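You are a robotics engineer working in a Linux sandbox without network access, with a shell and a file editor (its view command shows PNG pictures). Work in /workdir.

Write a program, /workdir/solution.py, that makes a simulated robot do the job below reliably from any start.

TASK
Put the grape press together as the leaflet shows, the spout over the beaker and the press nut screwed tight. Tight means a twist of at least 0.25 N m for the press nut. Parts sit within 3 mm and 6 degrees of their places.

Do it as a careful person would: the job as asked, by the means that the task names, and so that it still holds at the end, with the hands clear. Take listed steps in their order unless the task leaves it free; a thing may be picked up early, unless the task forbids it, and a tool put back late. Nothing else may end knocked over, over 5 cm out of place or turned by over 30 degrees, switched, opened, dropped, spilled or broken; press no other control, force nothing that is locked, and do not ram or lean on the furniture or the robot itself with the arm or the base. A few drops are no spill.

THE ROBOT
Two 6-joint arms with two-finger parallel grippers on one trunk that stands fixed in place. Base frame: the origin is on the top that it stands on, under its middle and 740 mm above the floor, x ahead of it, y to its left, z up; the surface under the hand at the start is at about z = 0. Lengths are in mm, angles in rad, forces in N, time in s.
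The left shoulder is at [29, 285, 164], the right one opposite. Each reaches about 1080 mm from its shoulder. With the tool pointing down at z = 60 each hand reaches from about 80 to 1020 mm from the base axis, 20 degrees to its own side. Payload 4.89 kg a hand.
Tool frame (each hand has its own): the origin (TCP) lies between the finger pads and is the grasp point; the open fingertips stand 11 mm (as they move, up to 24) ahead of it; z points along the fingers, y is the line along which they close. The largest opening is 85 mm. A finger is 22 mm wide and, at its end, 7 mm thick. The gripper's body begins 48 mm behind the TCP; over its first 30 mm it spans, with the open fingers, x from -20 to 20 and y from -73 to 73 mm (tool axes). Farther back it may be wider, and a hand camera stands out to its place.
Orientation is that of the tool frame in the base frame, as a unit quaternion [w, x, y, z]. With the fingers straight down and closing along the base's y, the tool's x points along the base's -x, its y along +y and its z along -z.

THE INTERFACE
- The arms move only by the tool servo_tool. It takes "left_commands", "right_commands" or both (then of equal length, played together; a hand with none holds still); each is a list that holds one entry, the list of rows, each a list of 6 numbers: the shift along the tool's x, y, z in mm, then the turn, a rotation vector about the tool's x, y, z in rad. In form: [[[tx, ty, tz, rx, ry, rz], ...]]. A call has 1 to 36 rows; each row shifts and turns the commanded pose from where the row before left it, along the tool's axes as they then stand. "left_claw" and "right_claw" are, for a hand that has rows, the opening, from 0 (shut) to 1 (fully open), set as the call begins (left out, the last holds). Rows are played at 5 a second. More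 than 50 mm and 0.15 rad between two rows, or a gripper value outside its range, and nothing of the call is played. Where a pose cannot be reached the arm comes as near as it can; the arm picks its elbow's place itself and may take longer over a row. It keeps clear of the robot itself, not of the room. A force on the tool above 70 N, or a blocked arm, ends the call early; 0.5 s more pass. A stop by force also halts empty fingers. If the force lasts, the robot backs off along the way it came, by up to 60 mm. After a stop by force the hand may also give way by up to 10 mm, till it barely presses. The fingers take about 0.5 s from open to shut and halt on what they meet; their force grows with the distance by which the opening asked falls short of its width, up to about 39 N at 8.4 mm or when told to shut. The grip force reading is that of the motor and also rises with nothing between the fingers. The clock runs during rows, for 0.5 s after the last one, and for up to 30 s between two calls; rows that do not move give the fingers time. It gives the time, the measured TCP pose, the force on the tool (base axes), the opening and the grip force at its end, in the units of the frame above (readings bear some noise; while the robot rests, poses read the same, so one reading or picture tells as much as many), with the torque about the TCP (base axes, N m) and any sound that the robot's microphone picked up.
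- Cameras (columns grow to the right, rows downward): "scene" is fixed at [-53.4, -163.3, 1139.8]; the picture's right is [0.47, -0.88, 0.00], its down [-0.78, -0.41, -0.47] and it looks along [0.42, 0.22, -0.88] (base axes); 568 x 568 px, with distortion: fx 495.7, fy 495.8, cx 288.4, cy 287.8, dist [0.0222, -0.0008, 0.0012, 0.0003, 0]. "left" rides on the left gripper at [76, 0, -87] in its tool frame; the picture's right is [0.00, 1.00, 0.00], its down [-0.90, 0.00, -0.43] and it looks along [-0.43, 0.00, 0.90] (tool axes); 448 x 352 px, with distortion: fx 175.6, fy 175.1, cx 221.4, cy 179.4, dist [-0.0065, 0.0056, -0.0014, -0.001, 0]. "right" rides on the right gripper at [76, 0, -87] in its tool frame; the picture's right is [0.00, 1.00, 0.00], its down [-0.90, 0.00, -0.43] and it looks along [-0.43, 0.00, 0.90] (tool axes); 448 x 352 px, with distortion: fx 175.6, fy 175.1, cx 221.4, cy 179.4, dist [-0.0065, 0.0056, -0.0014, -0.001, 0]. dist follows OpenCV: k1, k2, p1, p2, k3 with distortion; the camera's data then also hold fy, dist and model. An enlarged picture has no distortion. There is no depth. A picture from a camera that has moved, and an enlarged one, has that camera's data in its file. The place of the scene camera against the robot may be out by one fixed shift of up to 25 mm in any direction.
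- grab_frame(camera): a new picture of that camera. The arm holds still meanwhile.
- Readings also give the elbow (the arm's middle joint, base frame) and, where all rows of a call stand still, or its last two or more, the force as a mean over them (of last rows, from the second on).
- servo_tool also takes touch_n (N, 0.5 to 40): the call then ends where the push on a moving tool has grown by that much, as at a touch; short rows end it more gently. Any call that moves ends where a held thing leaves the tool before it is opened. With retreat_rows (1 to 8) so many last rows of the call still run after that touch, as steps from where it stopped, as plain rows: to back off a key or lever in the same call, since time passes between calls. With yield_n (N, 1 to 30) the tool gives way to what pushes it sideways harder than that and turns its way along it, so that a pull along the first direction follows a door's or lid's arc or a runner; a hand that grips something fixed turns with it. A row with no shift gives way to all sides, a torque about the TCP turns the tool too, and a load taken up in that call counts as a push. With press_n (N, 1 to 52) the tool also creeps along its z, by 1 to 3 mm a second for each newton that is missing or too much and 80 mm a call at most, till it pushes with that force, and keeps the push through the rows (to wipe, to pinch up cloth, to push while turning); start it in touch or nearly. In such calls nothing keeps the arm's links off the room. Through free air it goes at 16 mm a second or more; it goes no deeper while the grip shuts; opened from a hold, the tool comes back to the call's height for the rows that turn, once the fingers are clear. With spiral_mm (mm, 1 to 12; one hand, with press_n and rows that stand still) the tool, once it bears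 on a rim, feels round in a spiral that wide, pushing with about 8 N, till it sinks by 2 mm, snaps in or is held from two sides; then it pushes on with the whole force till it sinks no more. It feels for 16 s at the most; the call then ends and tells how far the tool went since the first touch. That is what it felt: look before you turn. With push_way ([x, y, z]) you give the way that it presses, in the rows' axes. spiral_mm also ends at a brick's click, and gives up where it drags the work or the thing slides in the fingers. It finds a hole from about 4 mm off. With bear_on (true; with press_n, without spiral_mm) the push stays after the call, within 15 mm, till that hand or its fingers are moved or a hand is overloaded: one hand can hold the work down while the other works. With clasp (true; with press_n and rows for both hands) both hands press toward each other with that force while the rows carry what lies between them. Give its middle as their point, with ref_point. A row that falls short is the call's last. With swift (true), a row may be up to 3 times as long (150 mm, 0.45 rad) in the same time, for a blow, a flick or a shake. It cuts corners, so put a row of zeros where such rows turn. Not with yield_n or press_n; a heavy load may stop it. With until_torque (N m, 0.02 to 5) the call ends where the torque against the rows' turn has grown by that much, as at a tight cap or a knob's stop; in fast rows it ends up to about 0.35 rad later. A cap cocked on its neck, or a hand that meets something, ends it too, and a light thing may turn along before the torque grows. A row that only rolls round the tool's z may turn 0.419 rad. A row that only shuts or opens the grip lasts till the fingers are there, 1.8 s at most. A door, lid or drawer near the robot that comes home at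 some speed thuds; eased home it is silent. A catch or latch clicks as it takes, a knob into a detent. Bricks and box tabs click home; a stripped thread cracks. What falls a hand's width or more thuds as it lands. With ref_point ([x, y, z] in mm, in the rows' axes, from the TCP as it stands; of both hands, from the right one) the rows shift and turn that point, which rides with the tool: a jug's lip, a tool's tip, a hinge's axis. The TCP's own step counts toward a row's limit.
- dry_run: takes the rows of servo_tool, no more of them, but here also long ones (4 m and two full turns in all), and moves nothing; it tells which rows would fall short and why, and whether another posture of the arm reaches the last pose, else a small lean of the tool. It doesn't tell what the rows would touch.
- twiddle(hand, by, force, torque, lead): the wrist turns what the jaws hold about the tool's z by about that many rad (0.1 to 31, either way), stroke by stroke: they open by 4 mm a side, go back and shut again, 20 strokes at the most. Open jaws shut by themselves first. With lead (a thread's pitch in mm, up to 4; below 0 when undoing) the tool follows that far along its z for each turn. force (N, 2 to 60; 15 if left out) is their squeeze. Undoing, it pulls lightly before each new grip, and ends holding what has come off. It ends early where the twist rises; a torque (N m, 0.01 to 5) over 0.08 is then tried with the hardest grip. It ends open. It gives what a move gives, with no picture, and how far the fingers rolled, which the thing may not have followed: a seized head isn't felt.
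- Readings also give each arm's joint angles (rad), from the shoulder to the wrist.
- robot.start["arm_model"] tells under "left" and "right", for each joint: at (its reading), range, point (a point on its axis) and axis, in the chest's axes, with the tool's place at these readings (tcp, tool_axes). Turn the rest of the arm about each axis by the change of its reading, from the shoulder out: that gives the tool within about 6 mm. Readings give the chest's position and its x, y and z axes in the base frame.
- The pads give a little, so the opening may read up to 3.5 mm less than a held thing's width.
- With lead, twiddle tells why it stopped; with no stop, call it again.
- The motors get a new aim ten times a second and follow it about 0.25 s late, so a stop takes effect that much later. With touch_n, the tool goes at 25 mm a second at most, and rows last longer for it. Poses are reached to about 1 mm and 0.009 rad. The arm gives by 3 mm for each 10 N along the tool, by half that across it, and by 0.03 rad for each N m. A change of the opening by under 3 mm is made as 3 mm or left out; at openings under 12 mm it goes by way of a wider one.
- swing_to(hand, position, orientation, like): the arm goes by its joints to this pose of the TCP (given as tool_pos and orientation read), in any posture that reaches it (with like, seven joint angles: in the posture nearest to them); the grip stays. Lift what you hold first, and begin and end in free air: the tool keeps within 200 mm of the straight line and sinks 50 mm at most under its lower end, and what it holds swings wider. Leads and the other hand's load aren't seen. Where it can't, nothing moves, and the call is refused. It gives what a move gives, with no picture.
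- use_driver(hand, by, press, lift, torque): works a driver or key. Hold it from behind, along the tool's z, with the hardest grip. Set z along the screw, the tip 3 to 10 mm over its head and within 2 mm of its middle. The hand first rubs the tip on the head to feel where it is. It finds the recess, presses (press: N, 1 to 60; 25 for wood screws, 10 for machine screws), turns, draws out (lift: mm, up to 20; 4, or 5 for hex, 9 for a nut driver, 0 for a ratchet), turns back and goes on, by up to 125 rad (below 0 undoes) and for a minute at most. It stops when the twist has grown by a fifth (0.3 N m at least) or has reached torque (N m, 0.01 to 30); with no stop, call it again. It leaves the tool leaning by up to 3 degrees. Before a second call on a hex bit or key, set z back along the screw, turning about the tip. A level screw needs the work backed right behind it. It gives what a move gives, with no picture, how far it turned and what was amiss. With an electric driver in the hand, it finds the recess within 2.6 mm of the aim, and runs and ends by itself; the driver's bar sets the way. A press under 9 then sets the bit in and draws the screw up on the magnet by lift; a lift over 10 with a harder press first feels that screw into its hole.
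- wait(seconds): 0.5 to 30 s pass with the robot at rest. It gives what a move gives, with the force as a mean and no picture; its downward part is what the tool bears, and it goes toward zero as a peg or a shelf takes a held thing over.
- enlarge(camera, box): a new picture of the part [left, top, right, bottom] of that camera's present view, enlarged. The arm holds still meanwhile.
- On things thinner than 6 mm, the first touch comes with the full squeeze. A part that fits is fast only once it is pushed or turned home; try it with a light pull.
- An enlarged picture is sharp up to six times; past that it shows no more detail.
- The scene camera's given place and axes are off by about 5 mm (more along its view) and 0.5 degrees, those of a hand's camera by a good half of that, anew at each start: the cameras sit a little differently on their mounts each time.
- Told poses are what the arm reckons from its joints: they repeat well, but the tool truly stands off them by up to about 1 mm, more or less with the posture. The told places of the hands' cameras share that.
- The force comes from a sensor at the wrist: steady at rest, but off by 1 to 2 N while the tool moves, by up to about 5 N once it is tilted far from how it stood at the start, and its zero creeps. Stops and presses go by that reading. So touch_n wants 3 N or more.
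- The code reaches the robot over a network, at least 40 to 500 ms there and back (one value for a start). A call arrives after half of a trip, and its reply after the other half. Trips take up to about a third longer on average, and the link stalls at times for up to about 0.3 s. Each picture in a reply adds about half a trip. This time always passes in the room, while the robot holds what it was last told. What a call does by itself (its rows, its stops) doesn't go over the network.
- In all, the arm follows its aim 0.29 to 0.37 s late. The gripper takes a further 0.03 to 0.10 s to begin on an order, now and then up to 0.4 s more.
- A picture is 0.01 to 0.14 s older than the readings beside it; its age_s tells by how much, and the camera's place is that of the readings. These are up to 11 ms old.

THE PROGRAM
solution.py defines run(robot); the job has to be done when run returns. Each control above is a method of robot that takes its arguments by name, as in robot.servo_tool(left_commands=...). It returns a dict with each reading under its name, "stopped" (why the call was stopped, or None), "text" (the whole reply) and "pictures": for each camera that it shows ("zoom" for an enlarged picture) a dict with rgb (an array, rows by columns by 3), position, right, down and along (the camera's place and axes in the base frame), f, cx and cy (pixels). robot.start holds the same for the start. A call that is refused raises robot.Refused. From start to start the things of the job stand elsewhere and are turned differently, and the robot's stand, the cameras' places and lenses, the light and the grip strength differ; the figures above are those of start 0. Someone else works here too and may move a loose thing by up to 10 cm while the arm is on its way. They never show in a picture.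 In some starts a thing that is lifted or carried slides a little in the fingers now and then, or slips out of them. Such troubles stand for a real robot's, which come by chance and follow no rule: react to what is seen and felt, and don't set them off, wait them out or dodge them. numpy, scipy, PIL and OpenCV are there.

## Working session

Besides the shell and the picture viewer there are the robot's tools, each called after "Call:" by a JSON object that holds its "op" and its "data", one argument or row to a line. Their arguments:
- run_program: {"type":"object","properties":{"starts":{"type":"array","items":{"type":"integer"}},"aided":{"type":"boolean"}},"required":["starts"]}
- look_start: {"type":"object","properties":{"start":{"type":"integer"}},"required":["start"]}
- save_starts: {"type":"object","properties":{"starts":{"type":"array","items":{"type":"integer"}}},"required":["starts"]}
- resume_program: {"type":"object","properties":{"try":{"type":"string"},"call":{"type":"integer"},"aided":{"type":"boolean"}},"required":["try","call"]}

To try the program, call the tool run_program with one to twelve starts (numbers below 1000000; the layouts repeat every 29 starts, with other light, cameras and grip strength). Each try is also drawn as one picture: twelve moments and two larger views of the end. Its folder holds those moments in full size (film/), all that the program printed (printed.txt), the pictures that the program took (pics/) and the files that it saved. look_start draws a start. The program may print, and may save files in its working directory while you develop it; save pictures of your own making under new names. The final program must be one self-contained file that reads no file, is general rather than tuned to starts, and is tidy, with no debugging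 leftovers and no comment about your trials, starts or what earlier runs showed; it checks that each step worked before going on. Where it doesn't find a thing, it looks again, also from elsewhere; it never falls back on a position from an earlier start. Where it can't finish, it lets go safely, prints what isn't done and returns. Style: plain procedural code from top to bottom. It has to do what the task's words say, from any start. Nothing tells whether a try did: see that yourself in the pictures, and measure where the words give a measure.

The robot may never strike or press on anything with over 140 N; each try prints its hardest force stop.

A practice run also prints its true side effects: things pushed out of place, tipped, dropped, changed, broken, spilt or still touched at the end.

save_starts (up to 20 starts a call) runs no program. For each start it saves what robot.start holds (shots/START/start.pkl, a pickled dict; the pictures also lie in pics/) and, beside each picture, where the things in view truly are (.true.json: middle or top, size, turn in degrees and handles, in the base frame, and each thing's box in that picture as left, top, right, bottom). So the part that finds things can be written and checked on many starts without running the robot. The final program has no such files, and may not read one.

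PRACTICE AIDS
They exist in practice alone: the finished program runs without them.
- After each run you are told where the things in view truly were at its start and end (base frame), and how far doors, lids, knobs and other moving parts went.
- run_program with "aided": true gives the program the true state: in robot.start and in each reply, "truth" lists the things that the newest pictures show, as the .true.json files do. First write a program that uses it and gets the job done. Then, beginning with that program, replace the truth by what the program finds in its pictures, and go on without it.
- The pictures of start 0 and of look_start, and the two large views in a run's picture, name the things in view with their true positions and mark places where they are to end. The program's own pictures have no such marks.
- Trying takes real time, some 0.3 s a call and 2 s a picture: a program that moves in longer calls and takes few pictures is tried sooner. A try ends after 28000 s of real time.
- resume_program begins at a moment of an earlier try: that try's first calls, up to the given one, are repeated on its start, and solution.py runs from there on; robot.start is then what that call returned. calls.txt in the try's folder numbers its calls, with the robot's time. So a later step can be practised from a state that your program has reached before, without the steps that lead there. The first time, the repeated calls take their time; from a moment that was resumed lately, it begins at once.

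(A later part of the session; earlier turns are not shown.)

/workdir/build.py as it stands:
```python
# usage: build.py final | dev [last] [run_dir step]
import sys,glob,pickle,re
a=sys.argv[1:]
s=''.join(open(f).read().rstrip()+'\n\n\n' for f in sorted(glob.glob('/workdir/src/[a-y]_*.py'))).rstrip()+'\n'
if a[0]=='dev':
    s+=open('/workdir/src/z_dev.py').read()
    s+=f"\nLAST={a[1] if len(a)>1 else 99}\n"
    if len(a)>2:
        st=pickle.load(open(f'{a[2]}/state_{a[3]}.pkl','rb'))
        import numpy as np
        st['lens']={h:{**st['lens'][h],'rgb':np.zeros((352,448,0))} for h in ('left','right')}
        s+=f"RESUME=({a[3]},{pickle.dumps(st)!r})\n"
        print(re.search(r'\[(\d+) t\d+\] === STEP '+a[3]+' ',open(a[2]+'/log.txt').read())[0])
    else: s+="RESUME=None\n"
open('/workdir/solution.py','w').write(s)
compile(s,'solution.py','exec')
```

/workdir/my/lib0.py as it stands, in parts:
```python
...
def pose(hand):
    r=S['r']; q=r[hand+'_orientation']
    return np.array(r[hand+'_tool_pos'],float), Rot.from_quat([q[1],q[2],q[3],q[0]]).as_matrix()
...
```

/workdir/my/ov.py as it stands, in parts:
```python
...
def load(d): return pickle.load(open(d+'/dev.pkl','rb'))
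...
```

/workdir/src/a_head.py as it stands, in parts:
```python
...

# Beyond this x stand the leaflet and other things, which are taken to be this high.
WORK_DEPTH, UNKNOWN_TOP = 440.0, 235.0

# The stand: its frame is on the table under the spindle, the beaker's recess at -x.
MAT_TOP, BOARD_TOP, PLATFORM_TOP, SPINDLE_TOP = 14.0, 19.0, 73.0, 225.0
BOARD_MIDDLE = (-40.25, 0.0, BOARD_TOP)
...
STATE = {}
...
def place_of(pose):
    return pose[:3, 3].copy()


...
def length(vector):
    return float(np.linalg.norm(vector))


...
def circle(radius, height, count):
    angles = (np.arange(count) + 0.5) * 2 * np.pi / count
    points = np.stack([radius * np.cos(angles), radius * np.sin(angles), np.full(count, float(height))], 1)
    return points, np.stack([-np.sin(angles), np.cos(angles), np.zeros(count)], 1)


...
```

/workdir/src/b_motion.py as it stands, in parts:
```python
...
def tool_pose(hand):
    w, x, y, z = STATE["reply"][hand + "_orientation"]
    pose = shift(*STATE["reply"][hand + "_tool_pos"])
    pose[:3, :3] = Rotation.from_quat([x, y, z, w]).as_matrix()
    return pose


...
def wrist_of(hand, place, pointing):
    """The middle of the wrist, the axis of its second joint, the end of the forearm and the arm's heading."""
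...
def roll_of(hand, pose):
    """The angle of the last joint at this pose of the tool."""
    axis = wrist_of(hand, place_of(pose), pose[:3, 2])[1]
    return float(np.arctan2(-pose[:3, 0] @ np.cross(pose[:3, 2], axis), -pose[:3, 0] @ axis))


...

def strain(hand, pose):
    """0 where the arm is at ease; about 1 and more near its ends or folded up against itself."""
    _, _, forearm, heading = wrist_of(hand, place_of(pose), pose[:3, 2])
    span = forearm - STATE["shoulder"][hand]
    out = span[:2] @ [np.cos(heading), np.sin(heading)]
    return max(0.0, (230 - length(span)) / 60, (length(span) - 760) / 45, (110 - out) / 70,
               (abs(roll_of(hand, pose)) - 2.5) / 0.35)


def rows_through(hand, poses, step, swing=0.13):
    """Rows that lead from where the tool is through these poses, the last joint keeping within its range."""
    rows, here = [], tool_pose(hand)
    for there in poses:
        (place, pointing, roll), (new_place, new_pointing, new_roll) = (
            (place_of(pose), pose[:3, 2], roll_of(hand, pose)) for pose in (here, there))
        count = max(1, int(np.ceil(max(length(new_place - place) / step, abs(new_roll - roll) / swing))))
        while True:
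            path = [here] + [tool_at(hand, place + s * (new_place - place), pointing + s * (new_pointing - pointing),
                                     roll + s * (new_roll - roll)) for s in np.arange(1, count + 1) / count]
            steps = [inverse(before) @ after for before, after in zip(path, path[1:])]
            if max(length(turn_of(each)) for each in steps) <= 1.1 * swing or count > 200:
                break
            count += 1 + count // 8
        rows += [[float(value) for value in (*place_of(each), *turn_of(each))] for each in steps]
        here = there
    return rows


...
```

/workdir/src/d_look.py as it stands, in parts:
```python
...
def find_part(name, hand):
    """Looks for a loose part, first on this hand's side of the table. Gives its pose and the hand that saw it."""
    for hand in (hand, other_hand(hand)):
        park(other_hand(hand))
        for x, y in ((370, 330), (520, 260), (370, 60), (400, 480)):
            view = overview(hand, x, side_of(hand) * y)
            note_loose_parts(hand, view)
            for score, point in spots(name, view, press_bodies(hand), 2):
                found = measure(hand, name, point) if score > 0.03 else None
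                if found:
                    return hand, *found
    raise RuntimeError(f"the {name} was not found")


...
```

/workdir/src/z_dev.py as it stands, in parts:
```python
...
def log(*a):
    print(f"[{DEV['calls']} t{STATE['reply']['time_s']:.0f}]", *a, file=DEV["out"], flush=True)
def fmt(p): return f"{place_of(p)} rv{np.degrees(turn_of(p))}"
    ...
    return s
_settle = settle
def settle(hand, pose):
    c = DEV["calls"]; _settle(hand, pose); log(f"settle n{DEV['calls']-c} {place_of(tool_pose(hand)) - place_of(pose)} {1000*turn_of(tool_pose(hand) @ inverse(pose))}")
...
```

```bash
cd /workdir && tail -25 runs/017_start0/log.txt | cut -c1-260; tail -12 runs/017_start0/calls.txt | cut -c1-400; cat my/lg.sh; cat my/ov.py; ls runs/017_start0 runs/017_start0/film
```

```text
[212 t587] fit#38 pan v[28] s0.66 [390.6  69.2  73.8] tilt0.8 d[ 0.2  0.3 -0. ] rv[ 0.  -0.   0.1]
[215 t591] settle n3 [0.6 0.4 0.4] [ 2.2  1.9 -1.3]
[216 t595] play right n12 opNone {'touch_n': 5.0} -> [347.8  99.3 192.5] F[ 0.7  0.4 -0.1] M[0.07, 0.04, 0.01] w8.8 g38.7 stopped in row 12 (right hand): the force on the tool changed by as much as was asked; the commanded pose now  
[217 t596] play right n1 op14.0 {} -> [346.8  98.6 192.6] F[ 0.  -0.2 -0.6] M[0.04, 0.01, 0.02] w13.6 g0.1  
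[222 t601] fit#39 stave v[29] s0.88 [347.8  99.8  78.8] tilt0.3 d[-0.2  0.3  0.4] rv[0.3 0.1 0.1]
[222 t601] === STEP 14 hoop 0
[228 t612] fit#40 hoop v[31] s0.91 [212.7 462.   12.3] tilt11.5 d[ 1.6  1.6 -1.7] rv[-6.  -9.8  0.8]
[232 t618] fit#41 hoop v[31, 32] s0.81 [212.2 462.1  11.5] tilt11.7 d[-0.6  0.1 -0.7] rv[-0.4  0.1  9.2]
[233 t618] plan left hoop dry1 at[255.9 440.7  50.5] z[-0.2 -0.6 -0.8] roll0.2 strain0.0 put z[-0.4  0.5 -0.8] roll0.2
[234 t626]  "left", shift(z=163.5), 15.0)
    ~~~~~~~~^^^^^^^^^^^^^^^^^^^^^^^^^^^^^^^^^^^^
  File "solution.py", line 1043, in fit_part
    pick_up(hand, name, pose, views, grip)
    ~~~~~~~^^^^^^^^^^^^^^^^^^^^^^^^^^^^^^^
  File "solution.py", line 957, in pick_up
    travel(hand, pose @ shift(z=HOVER) @ grip, opening=width + coming)
    ~~~~~~^^^^^^^^^^^^^^^^^^^^^^^^^^^^^^^^^^^^^^^^^^^^^^^^^^^^^^^^^^^^
  File "solution.py", line 369, in travel
    go(hand, *leg, opening=opening)
    ~~^^^^^^^^^^^^^^^^^^^^^^^^^^^^^
  File "solution.py", line 265, in go
    raise RuntimeError(f"the {hand} hand did not get there ({stopped or 'out of reach'})")
RuntimeError: the left hand did not get there (out of reach)

[234 t626] end; real 497 s
389 605.7 s servo_tool
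390 607.9 s servo_tool
391 608.1 s enlarge
392 609.4 s dry_run
393 611.6 s servo_tool
394 611.8 s enlarge
395 614.5 s dry_run
396 616.7 s servo_tool
397 618.1 s servo_tool
398 618.3 s enlarge
399 623.7 s dry_run
400 626.1 s servo_tool
#!/bin/bash
# usage: lg.sh [run] : compact log
d=${1:-$(ls -d /workdir/runs/* | tail -1)}
grep -v '^  \|^$' $d/log.txt | sed "s/opNone //; s/'touch_n': /t/; s/stopped in row \([0-9]*\) ([a-z]* hand): the force on the tool changed.*now li/TOUCH\1/; s/  */ /g; s/-0\. /0 /g; s/\[ /[/g; s/ \]/]/g; s/play //; s/stopped in row \([0-9]*\) ([a-z]* hand): the force on the tool changed.*/TOUCH\1/; s/ M\[[^]]*\]//"
# usage: ov.py run_dir cols scale fit ids... (vN = raw view N)
import sys,glob,pickle
exec(''.join(open(f).read() for f in sorted(glob.glob('/workdir/src/[a-y]_*.py'))))
np.set_printoptions(precision=2,suppress=True,linewidth=200)
def load(d): return pickle.load(open(d+'/dev.pkl','rb'))
def getview(D,i,inhand=False):
    c=D['views'][i]; rgb=cv2.imdecode(c['jpg'],1); v=make_view(c['hand'],{**c,'rgb':rgb},np.eye(4) if inhand else c['tool'],c['opening']); v['rgb']=rgb; v['id']=i; return v
def overlay(view,name,pose,others=(),im=None,txt=''):
    im=view['rgb'].copy() if im is None else im
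    P,W=seen_edges(name,pose,view,others)
    if len(P):
      for u,v in project(view,moved(pose,P)): cv2.circle(im,(int(round(u*16)),int(round(v*16))),9,(0,255,0),-1,cv2.LINE_AA,4)
    cv2.putText(im,txt,(4,16),0,0.55,(255,255,0),1,cv2.LINE_AA); return im
def sheet(ims,cols=4,scale=1,out='/workdir/my/v.png'):
    ims=list(ims)
    while len(ims)%cols: ims.append(0*ims[0])
    im=np.vstack([np.hstack(ims[i:i+cols]) for i in range(0,len(ims),cols)])[...,::-1]
    cv2.imwrite(out,cv2.resize(im,None,fx=scale,fy=scale,interpolation=cv2.INTER_AREA if scale<1 else cv2.INTER_CUBIC))
def fitviews(D,k):
    F=D['fits'][k]; STATE['mount']=dict(F['mount']); return F,[getview(D,i,F['inhand']) for i in F['views']]
if __name__=='__main__':
    D=load(sys.argv[1]); ims=[]
    for a in sys.argv[4:]:
        if a[0]=='v':
            im=getview(D,int(a[1:]))['rgb']; cv2.putText(im,a,(4,16),0,0.55,(255,255,0),1,cv2.LINE_AA); ims.append(im); continue
        F,vs=fitviews(D,int(a))
        ims+=[overlay(v,F['name'],F['pose'],F['others'],txt=f"#{a} v{v['id']} {F['name']} {F['score']:.2f}") for v in vs]
    sheet(ims,int(sys.argv[2]),float(sys.argv[3]))
runs/017_start0:
calls.txt
dev.pkl
film
film.png
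log.txt
pics
printed.txt
solution.py
state_10.pkl
state_11.pkl
state_12.pkl
state_13.pkl
state_14.pkl
state_4.pkl
state_5.pkl
state_6.pkl
state_7.pkl
state_8.pkl
state_9.pkl

runs/017_start0/film:
00_237s.png
01_267s.png
02_282s.png
03_315s.png
04_352s.png
05_371s.png
06_417s.png
07_440s.png
08_493s.png
09_548s.png
10_578s.png
11_626s.png
```

```bash
cd /workdir && python3 - <<'E'
s=open('src/z_dev.py').read()
s=s.replace("_settle = settle\n",'''_go = go
def go(hand, *poses, **k):
    start = tool_pose(hand)
    try: _go(hand, *poses, **k)
    except RuntimeError:
        log("GOFAIL from", fmt(start), "via", [place_of(p) for p in poses], "at", fmt(tool_pose(hand)), STATE["reply"][hand + "_joint angles"], STATE["reply"]["text"][:500].replace("\\n", " | "))
        raise
_settle = settle
''')
open('src/z_dev.py','w').write(s)
E
python3 build.py dev 15 runs/017_start0 14
```

```text
[222 t601] === STEP 14 
```

Call:
{"op": "resume_program", "data": {
  "try": "017_start0",
  "call": 388
}}

```text
start 0: the program ran to its end; ended at 623 s after 13 calls; force stops 1, the hardest at 88 N; side effects: none; picture: runs/018_start0/film.png
truly, at the start (base frame, mm): press stand middle [350.0, 70.0, 112.0], turned -90.0 degrees; juice pan middle [403.0, 500.0, 27.0], turned 178.0 degrees; top hoop middle [210.0, 463.0, 22.0], turned -22.0 degrees; enamel beaker middle [454.0, 240.0, 38.0], turned -94.0 degrees; thrust washer middle [229.0, 323.0, 25.0], turned -94.0 degrees; stave middle [453.0, -102.0, 64.0], turned -90.0 degrees; stave middle [453.0, -158.0, 64.0], turned -90.0 degrees; stave middle [454.0, -214.0, 64.0], turned -90.0 degrees; stave middle [454.0, -270.0, 64.0], turned -90.0 degrees; stave middle [454.0, -326.0, 64.0], turned -90.0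 degrees; stave middle [508.0, -101.0, 64.0], turned -90.0 degrees; stave middle [508.0, -157.0, 64.0], turned -90.0 degrees; stave middle [509.0, -213.0, 64.0], turned -90.0 degrees; stave middle [509.0, -269.0, 64.0], turned -90.0 degrees; stave middle [509.0, -325.0, 64.0], turned -90.0 degrees; strainer disc middle [358.0, -129.0, 23.0], turned -90.0 degrees
truly, at the end (base frame, mm): press stand middle [350.0, 70.0, 112.0], turned -90.0 degrees; juice pan middle [375.0, 69.0, 87.0], turned -90.0 degrees; top hoop middle [210.0, 463.0, 22.0], turned -22.0 degrees; enamel beaker middle [264.0, 70.0, 39.0], turned -102.0 degrees; thrust washer middle [229.0, 323.0, 25.0], turned -94.0 degrees; stave middle [347.0, 100.0, 129.0], turned -125.0 degrees; stave middle [373.0, 119.0, 129.0], turned -162.0 degrees; stave middle [406.0, 119.0, 129.0], turned 162.0 degrees; stave middle [432.0, 100.0, 129.0], turned 127.0 degrees; stave middle [442.0, 70.0, 129.0], turned 91.0 degrees; stave middle [432.0, 38.0, 129.0], turned -126.0 degrees; stave middle [406.0, 20.0, 129.0], turned -162.0 degrees; stave middle [374.0, 19.0, 129.0], turned 162.0 degrees; stave middle [347.0, 38.0, 129.0], turned -53.0 degrees; stave middle [337.0, 69.0, 129.0], turned 91.0 degrees; strainer disc middle [390.0, 70.0, 92.0], turned -23.0 degrees
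hoop: the left hand did not get there (stopped in row 2 (left hand): the force on the tool passed its limit at 88 N (the readings are from after the stop); the commanded pose is now the measured one)
EXC rror: the left hand did not get there (stopped in row 2 (left hand): the force on the tool passed its limit at 88 N (the readings are from after the stop); the commanded pose is now the measured one)
```

```bash
cd /workdir && cat runs/018_start0/log.txt | cut -c1-900 | head -8; cat runs/018_start0/calls.txt | tail -14
```

```text
[0 t599] === STEP 14 hoop 0
[7 t610] fit#0 hoop v[1] s0.92 [212.9 461.9  12.5] tilt11.7 d[ 2.   0.8 -1.5] rv[ -6.  -10.1  -1. ]
[11 t616] fit#1 hoop v[1, 2] s0.69 [212.7 461.8  14. ] tilt12.7 d[ 0.1 -0.2  1.5] rv[-0.2 -1.1  0.3]
[12 t616] plan left hoop dry1 at[257.5 444.3  53.8] z[-0.2 -0.6 -0.8] roll0.2 strain0.0 put z[-0.4  0.5 -0.8] roll0.2
[13 t623] play left n9 op30.0 {} -> [331.3 624.5 297.5] F[-0.2 -0.7 -0.7] M[0.08, -0.02, -0.01] w69.1 g0.0 stopped in row 2 (left hand): the force on the tool passed its limit at 88 N (the readings are from after the  
[13 t623] GOFAIL from [329.3 618.6 295.1] rv[-23.3 177.9   2.2] via [array([247.9, 449.8, 130. ])] at [331.3 624.5 297.5] rv[-22.2 177.3   3.9] [-1.044, -0.464, 0.0, 2.059, 1.644, 1.581, -0.794] time_s: 622.7 | left_tool_pos: [331.3, 624.5, 297.5] | left_orientation: [0.011, -0.124, 0.992, 0.022] | left_wrist_force: [-0.2, -0.7, -0.7] | left_moment: [0.08, -0.02, -0.01] | left_gripper_width: 69.1 | left_gripper_force: 0.0 | left_joint angles: [-1.044, -0.464, 0.0, 2.059, 1.644, 1.581, -0.794] | left_elbow: [-29.9, 252.0, 543.9] | right_tool_pos: [599.9, -339.7, 440.2] | right_orientation: [0.001, 0.043, 0.999, -0.002] | right_wrist_force: [0.0, 0.7, -0.3] | right_moment: [-0.08, 0.01, -0.02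] | right_gripper_widt
[13 t623] _up
    travel(hand, pose @ shift(z=HOVER) @ grip, opening=width + coming)
388 598.9 s enlarge
389 602.8 s servo_tool
390 604.0 s servo_tool
391 606.2 s servo_tool
392 606.5 s enlarge
393 607.8 s dry_run
394 610.0 s servo_tool
395 610.2 s enlarge
396 612.8 s dry_run
397 615.0 s servo_tool
398 616.2 s servo_tool
399 616.4 s enlarge
400 621.8 s dry_run
401 622.7 s servo_tool
```

View /workdir/runs/018_start0/film.png

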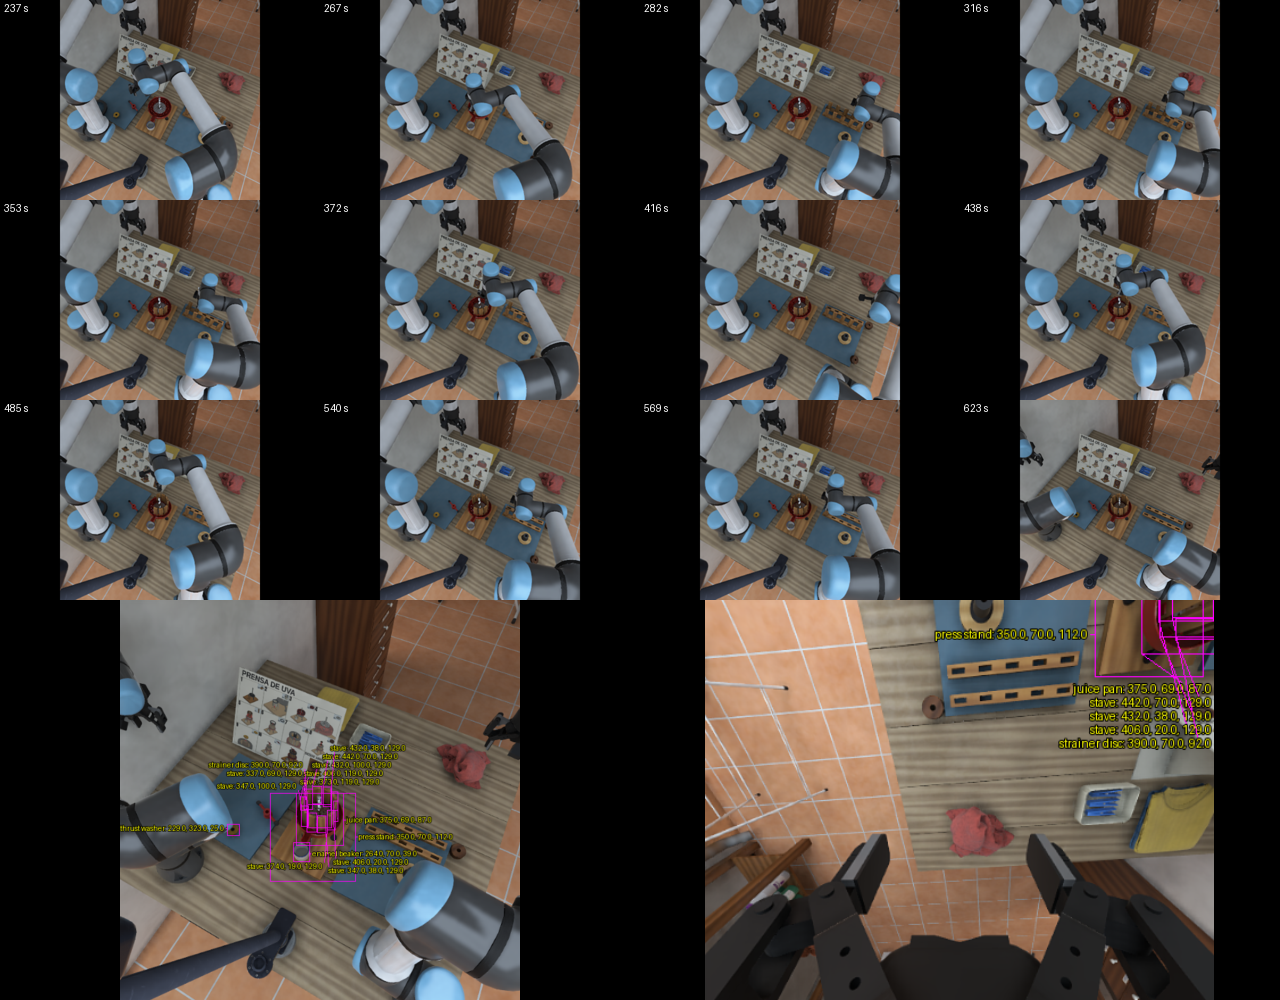

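```bash
cd /workdir && ls shots/0 shots/0/pics 2>/dev/null; cat my/sheet.py; python3 - <<'E'
import pickle,cv2,numpy as np
ims=[]
for s in range(15):
    st=pickle.load(open(f'shots/{s}/start.pkl','rb'))
    im=st['pictures']['scene']['rgb'][:,:,::-1].copy()
    im=cv2.resize(im,(300,300),interpolation=cv2.INTER_AREA)
    cv2.putText(im,str(s),(4,16),0,0.6,(0,255,255),2)
    ims.append(im)
cv2.imwrite('my/v.png',np.vstack([np.hstack(ims[i:i+5]) for i in range(0,15,5)]))
E
```

```text
shots/0:
pics
start.pkl

shots/0/pics:
000_left.json
000_left.png
000_left.true.json
000_right.json
000_right.png
000_right.true.json
000_scene.json
000_scene.png
000_scene.true.json
import sys,numpy as np,cv2
# usage: sheet.py out cols scale files...
out,cols,scale=sys.argv[1],int(sys.argv[2]),float(sys.argv[3])
ims=[]
for f in sys.argv[4:]:
    im=cv2.imread(f); im=cv2.resize(im,None,fx=scale,fy=scale,interpolation=cv2.INTER_AREA if scale<1 else cv2.INTER_CUBIC)
    cv2.putText(im,f.split('/')[-1][:-4],(4,14),0,0.45,(0,255,255),1); ims.append(im)
h=max(i.shape[0] for i in ims); w=max(i.shape[1] for i in ims)
S=np.zeros((h*((len(ims)+cols-1)//cols),w*cols,3),np.uint8)
for k,im in enumerate(ims): S[k//cols*h:k//cols*h+im.shape[0],k%cols*w:k%cols*w+im.shape[1]]=im
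cv2.imwrite(out,S)
```

View /workdir/my/v.png

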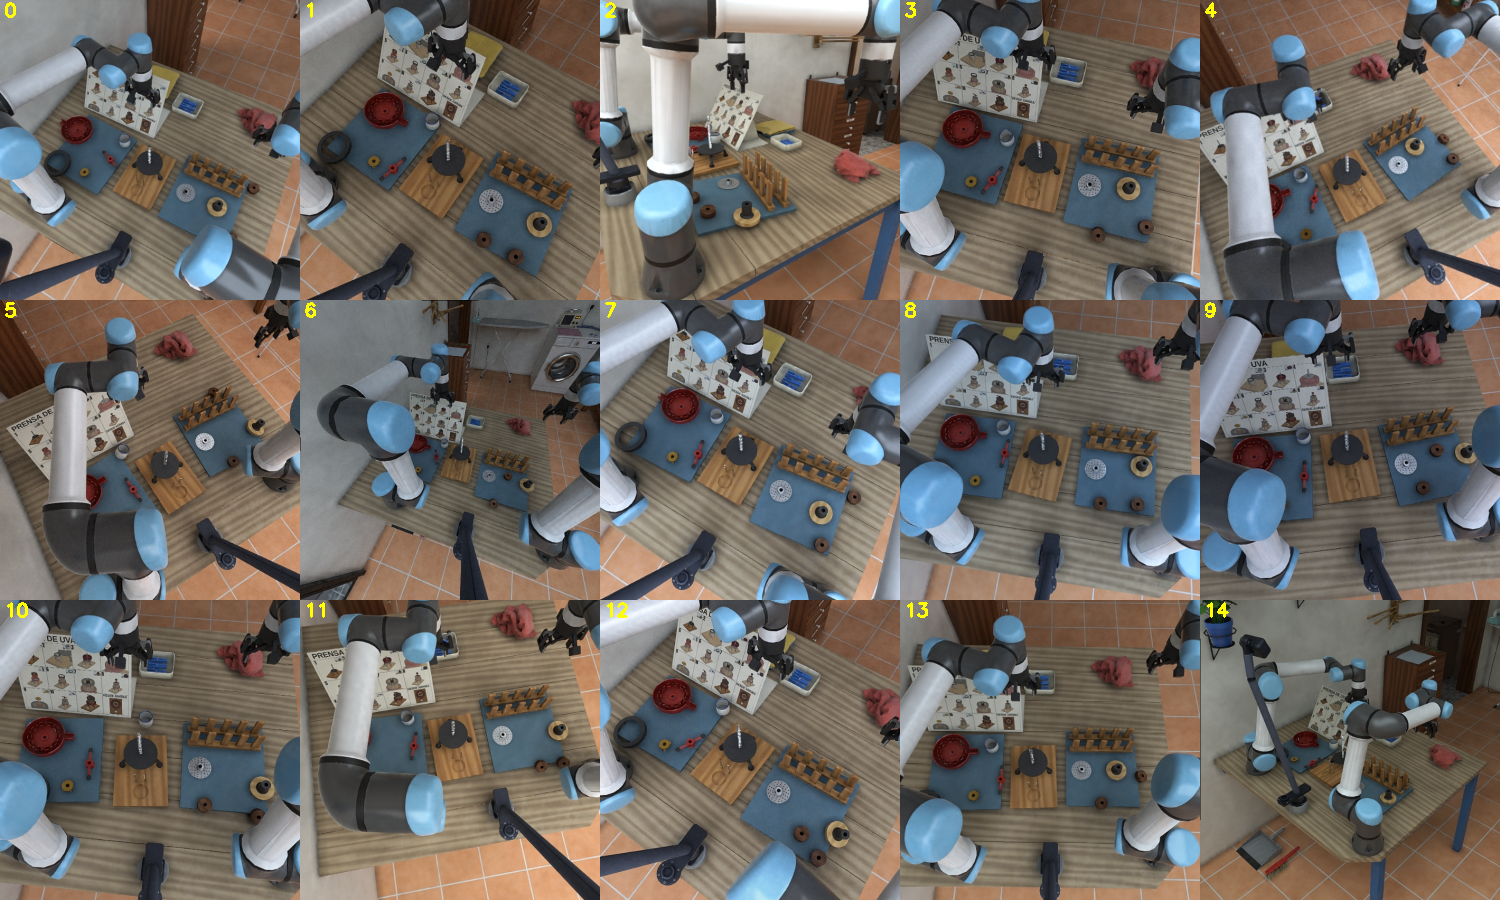

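```bash
cd /workdir && cat > my/grid.py <<'E'
import pickle,cv2,numpy as np,sys
ims=[]
for s in map(int,sys.argv[1:]):
    st=pickle.load(open(f'shots/{s}/start.pkl','rb')); p=st['pictures']['scene']
    im=p['rgb'][:,:,::-1].copy()
    R=np.array([p['right'],p['down'],p['along']]); o=np.array(p['position'])
    def pr(P):
        c=(np.array(P,float)-o)@R.T; return tuple(int(v) for v in (p['cx']+p['f']*c[0]/c[2],p['cy']+p['f']*c[1]/c[2]))
    for y,col in ((600,(0,255,0)),(700,(0,255,255)),(800,(0,0,255))):
        for x in range(-100,900,50):
            cv2.circle(im,pr((x,y,0)),2,col,-1)
    cv2.putText(im,str(s),(4,16),0,0.6,(0,255,255),2)
    ims.append(cv2.resize(im,(480,480)))
cv2.imwrite('my/v.png',np.vstack([np.hstack(ims[i:i+3]) for i in range(0,len(ims),3)]))
E
python3 my/grid.py 0 5 6 11 14 4; python3 - <<'E'
import pickle,numpy as np
for s in range(0,29):
    st=pickle.load(open(f'/workdir/shots/{s}/start.pkl','rb'))
    print(s,np.round(st['pictures']['scene']['position']),st['chest position'],np.round(st['arm_model']['left']['point'][0]),end=' | ')
E
```

```text
0 [ -53. -163. 1140.] [-0.3, -0.2, 164.1] [ 60. 420.   0.] | 1 [  48. -182. 1081.] [-0.1, 0.2, 164.0] [ 60. 420.   0.] | 2 [ -24. -893.  542.] [0.2, -0.1, 163.9] [ 60. 420.   0.] | 3 [  48.  -59. 1083.] [0.0, 0.1, 164.0] [ 60. 420.   0.] | 4 [  43.  271. 1086.] [0.1, -0.0, 164.0] [ 60. 420.   0.] | 5 [  60.  213. 1125.] [0.0, 0.0, 164.0] [ 60. 420.   0.] | 6 [-76.  26. 830.] [-0.2, -0.0, 164.1] [ 60. 420.   0.] | 7 [  44. -158. 1124.] [0.1, 0.1, 164.2] [ 60. 420.   0.] | 8 [   8.  -14. 1107.] [-0.1, -0.1, 164.1] [ 60. 420.   0.] | 9 [ -45.   72. 1088.] [0.2, -0.1, 163.9] [ 60. 420.   0.] | 10 [ -48.   12. 1072.] [-0.1, -0.0, 163.8] [ 60. 420.   0.] | 11 [  37.  187. 1135.] [0.0, 0.1, 164.1] [ 60.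 420.   0.] | 12 [   6. -214. 1071.] [0.1, -0.0, 164.0] [ 60. 420.   0.] | 13 [  19.   11. 1162.] [0.0, -0.0, 163.9] [ 60. 420.   0.] | 14 [ -916. -1252.  1404.] [-0.1, -0.2, 164.1] [ 60. 420.   0.] | 15 [  51.  -52. 1118.] [0.1, 0.1, 164.1] [ 60. 420.   0.] | 16 [  18.  -34. 1177.] [0.0, -0.0, 163.9] [ 60. 420.   0.] | 17 [  12.  -87. 1113.] [0.1, -0.0, 164.1] [ 60. 420.   0.] | 18 [  17.  -96. 1105.] [0.0, -0.1, 163.9] [ 60. 420.   0.] | 19 [-107.   43. 1146.] [0.2, 0.1, 163.9] [ 60. 420.   0.] | 20 [ -309. -1491.   672.] [0.1, 0.1, 164.1] [ 60. 420.   0.] | 21 [  60.  -56. 1102.] [-0.1, -0.1, 164.0] [ 60. 420.   0.] | 22 [ -60.  -54. 1089.] [-0.2, -0.1, 164.0] [ 60. 420.   0.] | 23 [  53.  -74. 1129.] [-0.2, -0.0, 164.1] [ 60. 420.   0.] | 24 [  53. -225. 1087.] [0.2, -0.2, 164.2] [ 60. 420.   0.] | 25 [-82.  -4. 821.] [0.1, -0.1, 163.9] [ 60. 420.   0.] | 26 [  44.  -33. 1084.] [0.1, 0.0, 163.9] [ 60. 420.   0.] | 27 [   3.   24. 1101.] [-0.1, 0.1, 164.1] [ 60. 420.   0.] | 28 [  55.  -34. 1124.] [0.1, -0.1, 163.9] [ 60. 420.   0.] | 
```

View /workdir/my/v.png

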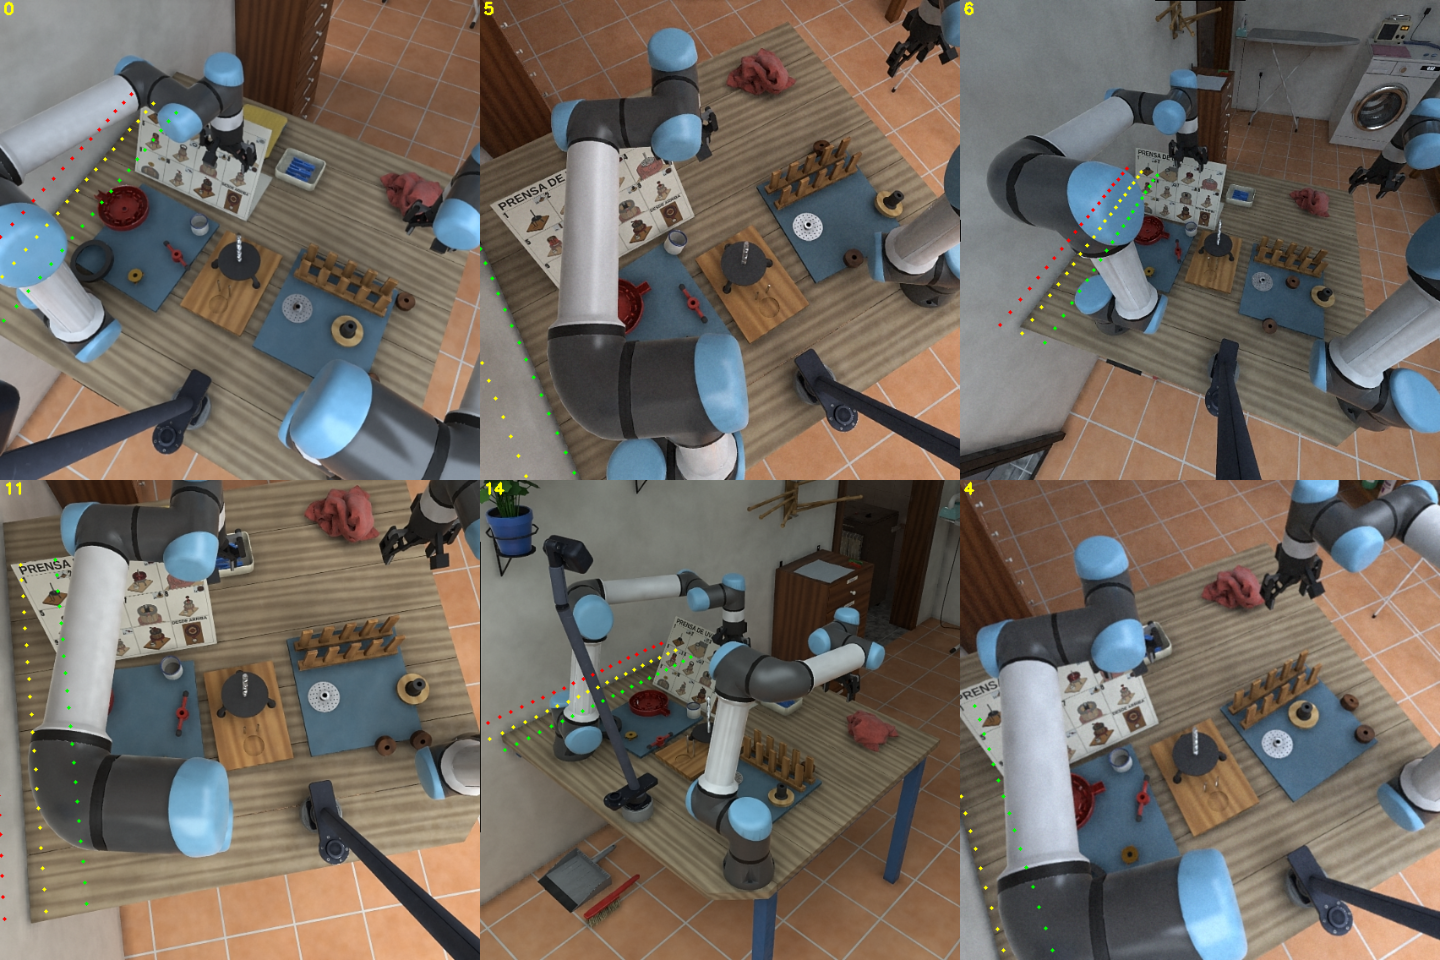

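```bash
cd /workdir && cat my/off.py | head -20; cat > my/ortho.py <<'E'
import pickle,cv2,numpy as np,sys,json,glob
ims=[]
for s in range(29):
    st=pickle.load(open(f'shots/{s}/start.pkl','rb')); 
    X,Y=np.meshgrid(np.arange(900,-100,-4.),np.arange(900,200,-4.),indexing='ij')
    out=np.zeros(X.shape+(3,),np.uint8)
    for cam in ('left','scene'):
        p=st['pictures'][cam]
        im=p['rgb'][:,:,::-1].copy()
        R=np.array([p['right'],p['down'],p['along']]); o=np.array(p['position'])
        c=(np.dstack([X,Y,0*X])-o)@R.T
        u=(p['cx']+p['f']*c[...,0]/c[...,2]).astype(np.float32); v=(p['cy']+p['f']*c[...,1]/c[...,2]).astype(np.float32)
        w=cv2.remap(im,u,v,cv2.INTER_LINEAR)
        if cam==sys.argv[1]: out=w
    for y,col in ((600,(0,255,0)),(700,(0,255,255)),(800,(0,0,255))):
        out[::6,int((900-y)/4)]=col
    cv2.putText(out,str(s),(4,16),0,0.6,(0,255,255),2)
    ims.append(out)
ims+=[0*ims[0]]*3
cv2.imwrite('my/v.png',np.vstack([np.hstack(ims[i:i+8]) for i in range(0,len(ims),8)]))
E
python3 my/ortho.py scene
```

```text
import sys,pickle,json,time
exec(open('/workdir/src/a_head.py').read()+open('/workdir/src/c_vision.py').read())
np.set_printoptions(precision=2,suppress=True,linewidth=200)
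def reset(M=None):
    STATE.update(mount={h:np.zeros(6) for h in('left','right')},cast={})
    if M:
        for h in M: STATE['mount'][h]=np.r_[M[h][:3],M[h][3:]/1000]
def V(c):
    T=np.eye(4);T[:3,:3]=c['R'];T[:3,3]=c['p']
    v=make_view(c['hand'],c,T,c.get('width',85)); v['rgb']=c['rgb']; return v
def overlay(view,name,pose,others=(),scale=1,im=None):
    if im is None: im=cv2.resize(view['rgb'],None,fx=scale,fy=scale,interpolation=cv2.INTER_CUBIC)
    P,W=seen_edges(name,pose,view,others)
    if len(P):
      for u,v in (project(view,moved(pose,P))+.5)*scale-.5: cv2.circle(im,(int(round(u*16)),int(round(v*16))),11,(0,255,0),-1,cv2.LINE_AA,4)
    return im
def sheet(ims,cols=4,out='/workdir/my/v.png',scale=1):
    ims=list(ims)
    while len(ims)%cols: ims.append(0*ims[0])
    im=np.vstack([np.hstack(ims[i:i+cols]) for i in range(0,len(ims),cols)])[...,::-1]
```

View /workdir/my/v.png

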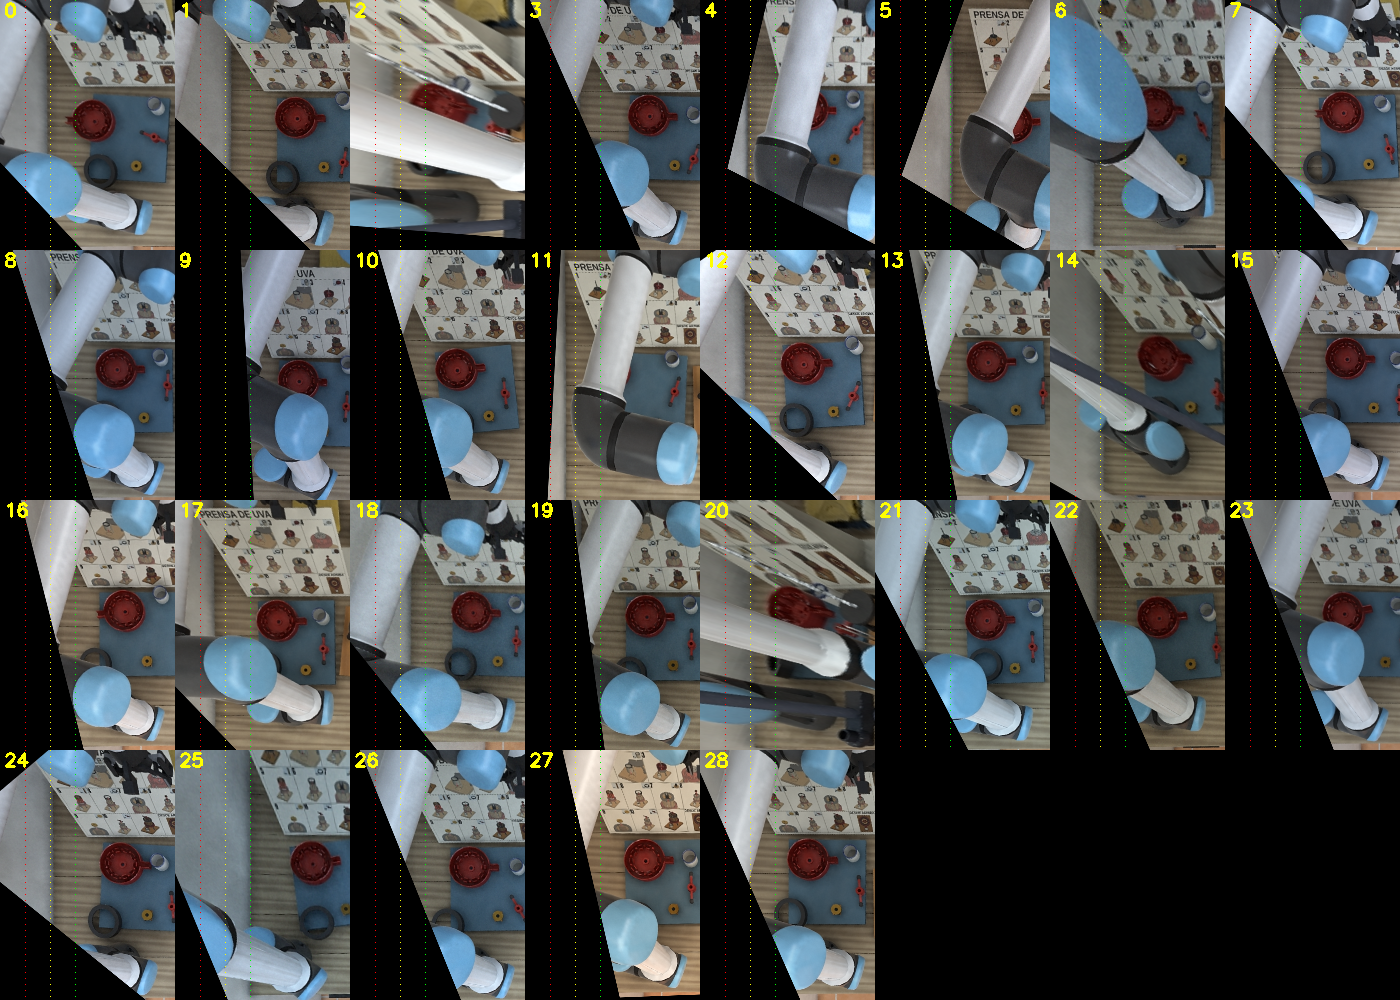

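```bash
cd /workdir && python3 - <<'E'
import re
s=open('src/b_motion.py').read()
old=s[s.index('def strain'):s.index('def rows_through')]
new='''def strain(hand, pose):
    """0 where the arm is at ease; about 1 and more near its ends, folded up against itself or near the wall."""
    middle, _, forearm, heading = wrist_of(hand, place_of(pose), pose[:3, 2])
    span = forearm - STATE["shoulder"][hand]
    out = span[:2] @ [np.cos(heading), np.sin(heading)]
    leftmost = max(pose[1, 3] + 90, middle[1] + 90, forearm[1] + 60)
    return max(0.0, (230 - length(span)) / 60, (length(span) - 760) / 45, (110 - out) / 70,
               (abs(roll_of(hand, pose)) - 2.5) / 0.35, 1 + (leftmost - WALL) / 50)


'''
s=s.replace(old,new)
open('src/b_motion.py','w').write(s)
s=open('src/a_head.py').read()
s=s.replace('''# Beyond this x stand the leaflet and other things, which are taken to be this high.
WORK_DEPTH, UNKNOWN_TOP = 440.0, 235.0
''','''# Beyond this x stand the leaflet and other things, which are taken to be this high.
WORK_DEPTH, UNKNOWN_TOP = 440.0, 235.0
# Beyond this y there may be a wall.
WALL = 580.0
''')
open('src/a_head.py','w').write(s)
s=open('src/d_look.py').read()
s=s.replace("(400, 480)","(400, 420)")
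open('src/d_look.py','w').write(s)
E
python3 build.py dev 19 runs/017_start0 14
```

```text
[222 t601] === STEP 14 
```

Call:
{"op": "resume_program", "data": {
  "try": "017_start0",
  "call": 388
}}

```text
start 0: the program ran to its end; ended at 650 s after 42 calls; force stops 0; side effects: grape hoop is still touched; picture: runs/019_start0/film.png
truly, at the start (base frame, mm): press stand middle [350.0, 70.0, 112.0], turned -90.0 degrees; juice pan middle [403.0, 500.0, 27.0], turned 178.0 degrees; top hoop middle [210.0, 463.0, 22.0], turned -22.0 degrees; enamel beaker middle [454.0, 240.0, 38.0], turned -94.0 degrees; thrust washer middle [229.0, 323.0, 25.0], turned -94.0 degrees; stave middle [453.0, -102.0, 64.0], turned -90.0 degrees; stave middle [453.0, -158.0, 64.0], turned -90.0 degrees; stave middle [454.0, -214.0, 64.0], turned -90.0 degrees; stave middle [454.0, -270.0, 64.0], turned -90.0 degrees; stave middle [454.0, -326.0, 64.0], turned -90.0 degrees; stave middle [508.0, -101.0, 64.0], turned -90.0 degrees; stave middle [508.0, -157.0, 64.0], turned -90.0 degrees; stave middle [509.0, -213.0, 64.0], turned -90.0 degrees; stave middle [509.0, -269.0, 64.0], turned -90.0 degrees; stave middle [509.0, -325.0, 64.0], turned -90.0 degrees; strainer disc middle [358.0, -129.0, 23.0], turned -90.0 degrees
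truly, at the end (base frame, mm): press stand middle [350.0, 70.0, 112.0], turned -90.0 degrees; juice pan middle [375.0, 70.0, 87.0], turned -90.0 degrees; top hoop middle [388.0, 65.0, 206.0], turned -140.0 degrees; enamel beaker middle [264.0, 70.0, 39.0], turned -102.0 degrees; thrust washer middle [229.0, 323.0, 25.0], turned -94.0 degrees; stave middle [347.0, 100.0, 129.0], turned -126.0 degrees; stave middle [373.0, 122.0, 129.0], turned -162.0 degrees; stave middle [407.0, 122.0, 129.0], turned 162.0 degrees; stave middle [435.0, 102.0, 129.0], turned 126.0 degrees; stave middle [444.0, 70.0, 129.0], turned 90.0 degrees; stave middle [433.0, 39.0, 129.0], turned -126.0 degrees; stave middle [406.0, 20.0, 129.0], turned -162.0 degrees; stave middle [374.0, 19.0, 129.0], turned 162.0 degrees; stave middle [348.0, 39.0, 129.0], turned -54.0 degrees; stave middle [338.0, 69.0, 129.0], turned 91.0 degrees; strainer disc middle [390.0, 70.0, 92.0], turned -23.0 degrees
hoop: the hoop is not seen in the fingers
EXC                 ~~~~~~~^^^^^^^^^^^^^^^^^^
  File "solution.py", line 953, in in_hand
    raise RuntimeError(f"the {name} is not seen in the fingers")
RuntimeError: the hoop is not seen in the fingers
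```

```bash
cd /workdir && my/lg.sh | cut -c1-230; python3 my/ov.py runs/019_start0 3 1 1 2 3 4 5
```

```text
[0 t599] === STEP 14 hoop 0
[8 t611] fit#0 hoop v[1] s0.88 [212. 461.6 12.7] tilt11.7 d[1.1 1.4 -1.3] rv[-6.6 -9.6 0.9]
[11 t617] fit#1 hoop v[1, 2] s0.88 [212.1 461.6 12.9] tilt11.8 d[0.1 0 0.2] rv[0. -0.2 -0.5]
[23 t617] plan left hoop NONE dry12
[31 t627] plan right hoop dry7 at[198.9 410.4 46.5] z[-0.3 0. -1.] roll-1.7 strain0.0 put z[0.3 0.4 -0.9] roll-0.1
[34 t636] fit#2 hoop v[3] s0.82 [211.9 462.7 12.6] tilt12.0 d[-0.2 1.1 -0.1] rv[0. -0.2 0.1]
[35 t638] settle n1 [-0.5 -0.1 -0.1] [0.8 0.6 0.2]
[36 t640] right n6 {t5.0} -> [199.2 411.5 47.] F[0.2 -0.4 0.2] w30.4 g0.1 
[37 t641] right n1 op0.0 {} -> [199. 411.5 47.] F[0.1 -0.4 0.3] w18.4 g38.6 
[42 t650] fit#3 hoop inhand v[4] s0.20 [5.3 -56.9 28.] tilt153.6 d[-2. 2.5 2.3] rv[0.3 2.2 0.]
[42 t650] "solution.py", line 1096, in try_step
RuntimeError: the hoop is not seen in the fingers
[42 t650] end; real 64 sTraceback (most recent call last):
  File "/workdir/my/ov.py", line 26, in <module>
    F,vs=fitviews(D,int(a))
         ~~~~~~~~^^^^^^^^^^
  File "/workdir/my/ov.py", line 20, in fitviews
    F=D['fits'][k]; STATE['mount']=dict(F['mount']); return F,[getview(D,i,F['inhand']) for i in F['views']]
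      ~~~~~~~~~^^^
IndexError: list index out of range
```

View /workdir/my/v.png

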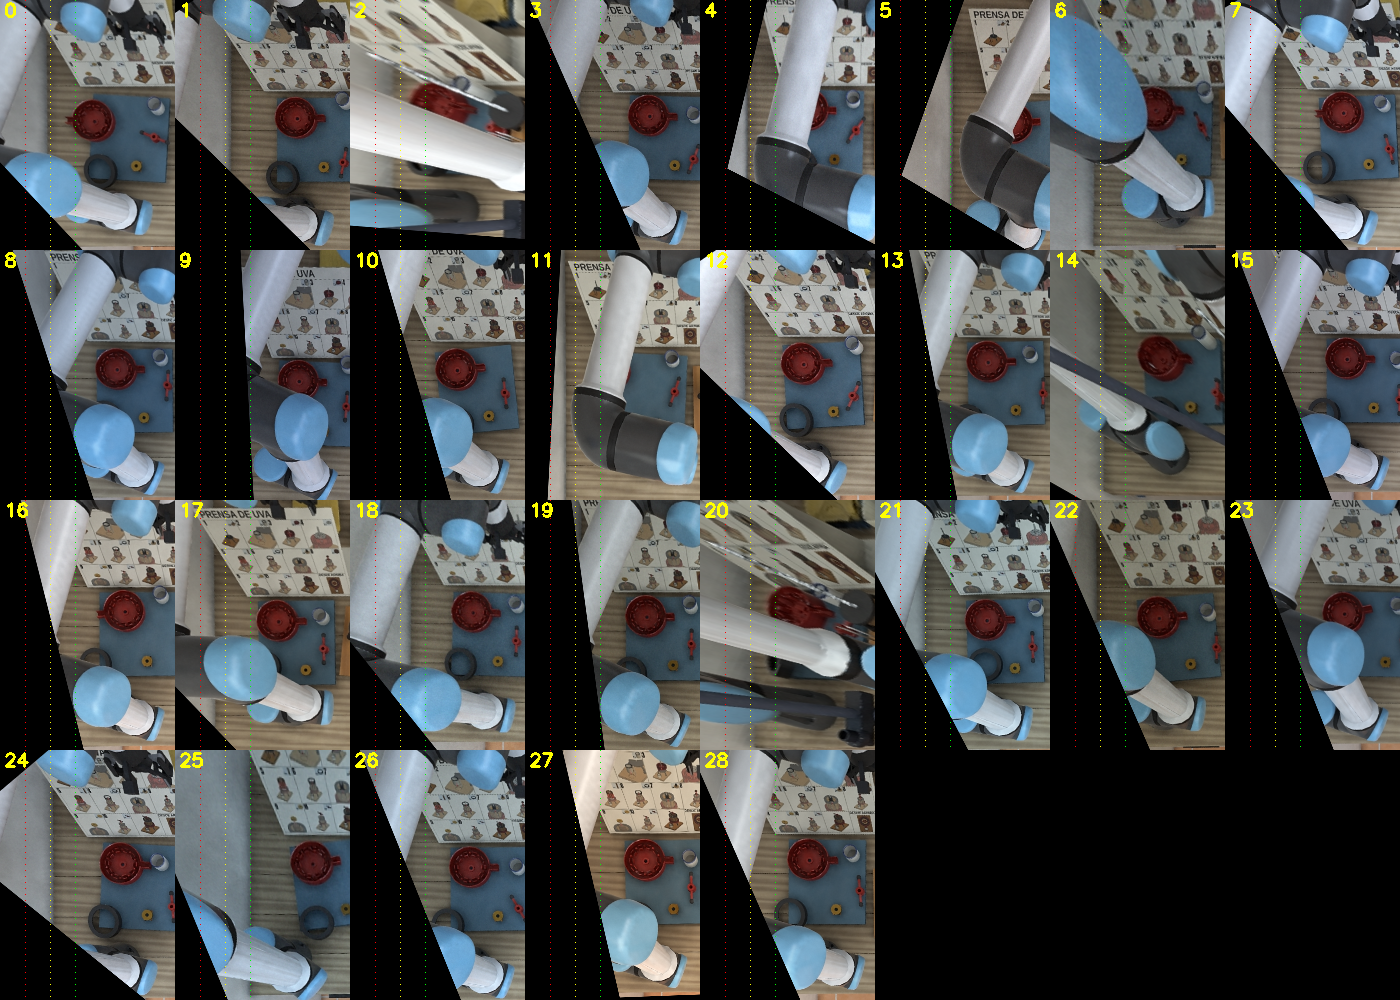

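```bash
cd /workdir && python3 my/ov.py runs/019_start0 3 1 2 3 v4 && python3 my/sheet.py my/w.png 2 0.8 runs/019_start0/film/10* runs/019_start0/film/11* && python3 -c "
import cv2,numpy as np
a=cv2.imread('/workdir/my/v.png');b=cv2.imread('/workdir/my/w.png');b=cv2.copyMakeBorder(b,0,0,0,a.shape[1]-b.shape[1],0);cv2.imwrite('/workdir/my/v.png',np.vstack([a,b]))"
```

```text
(no output)
```

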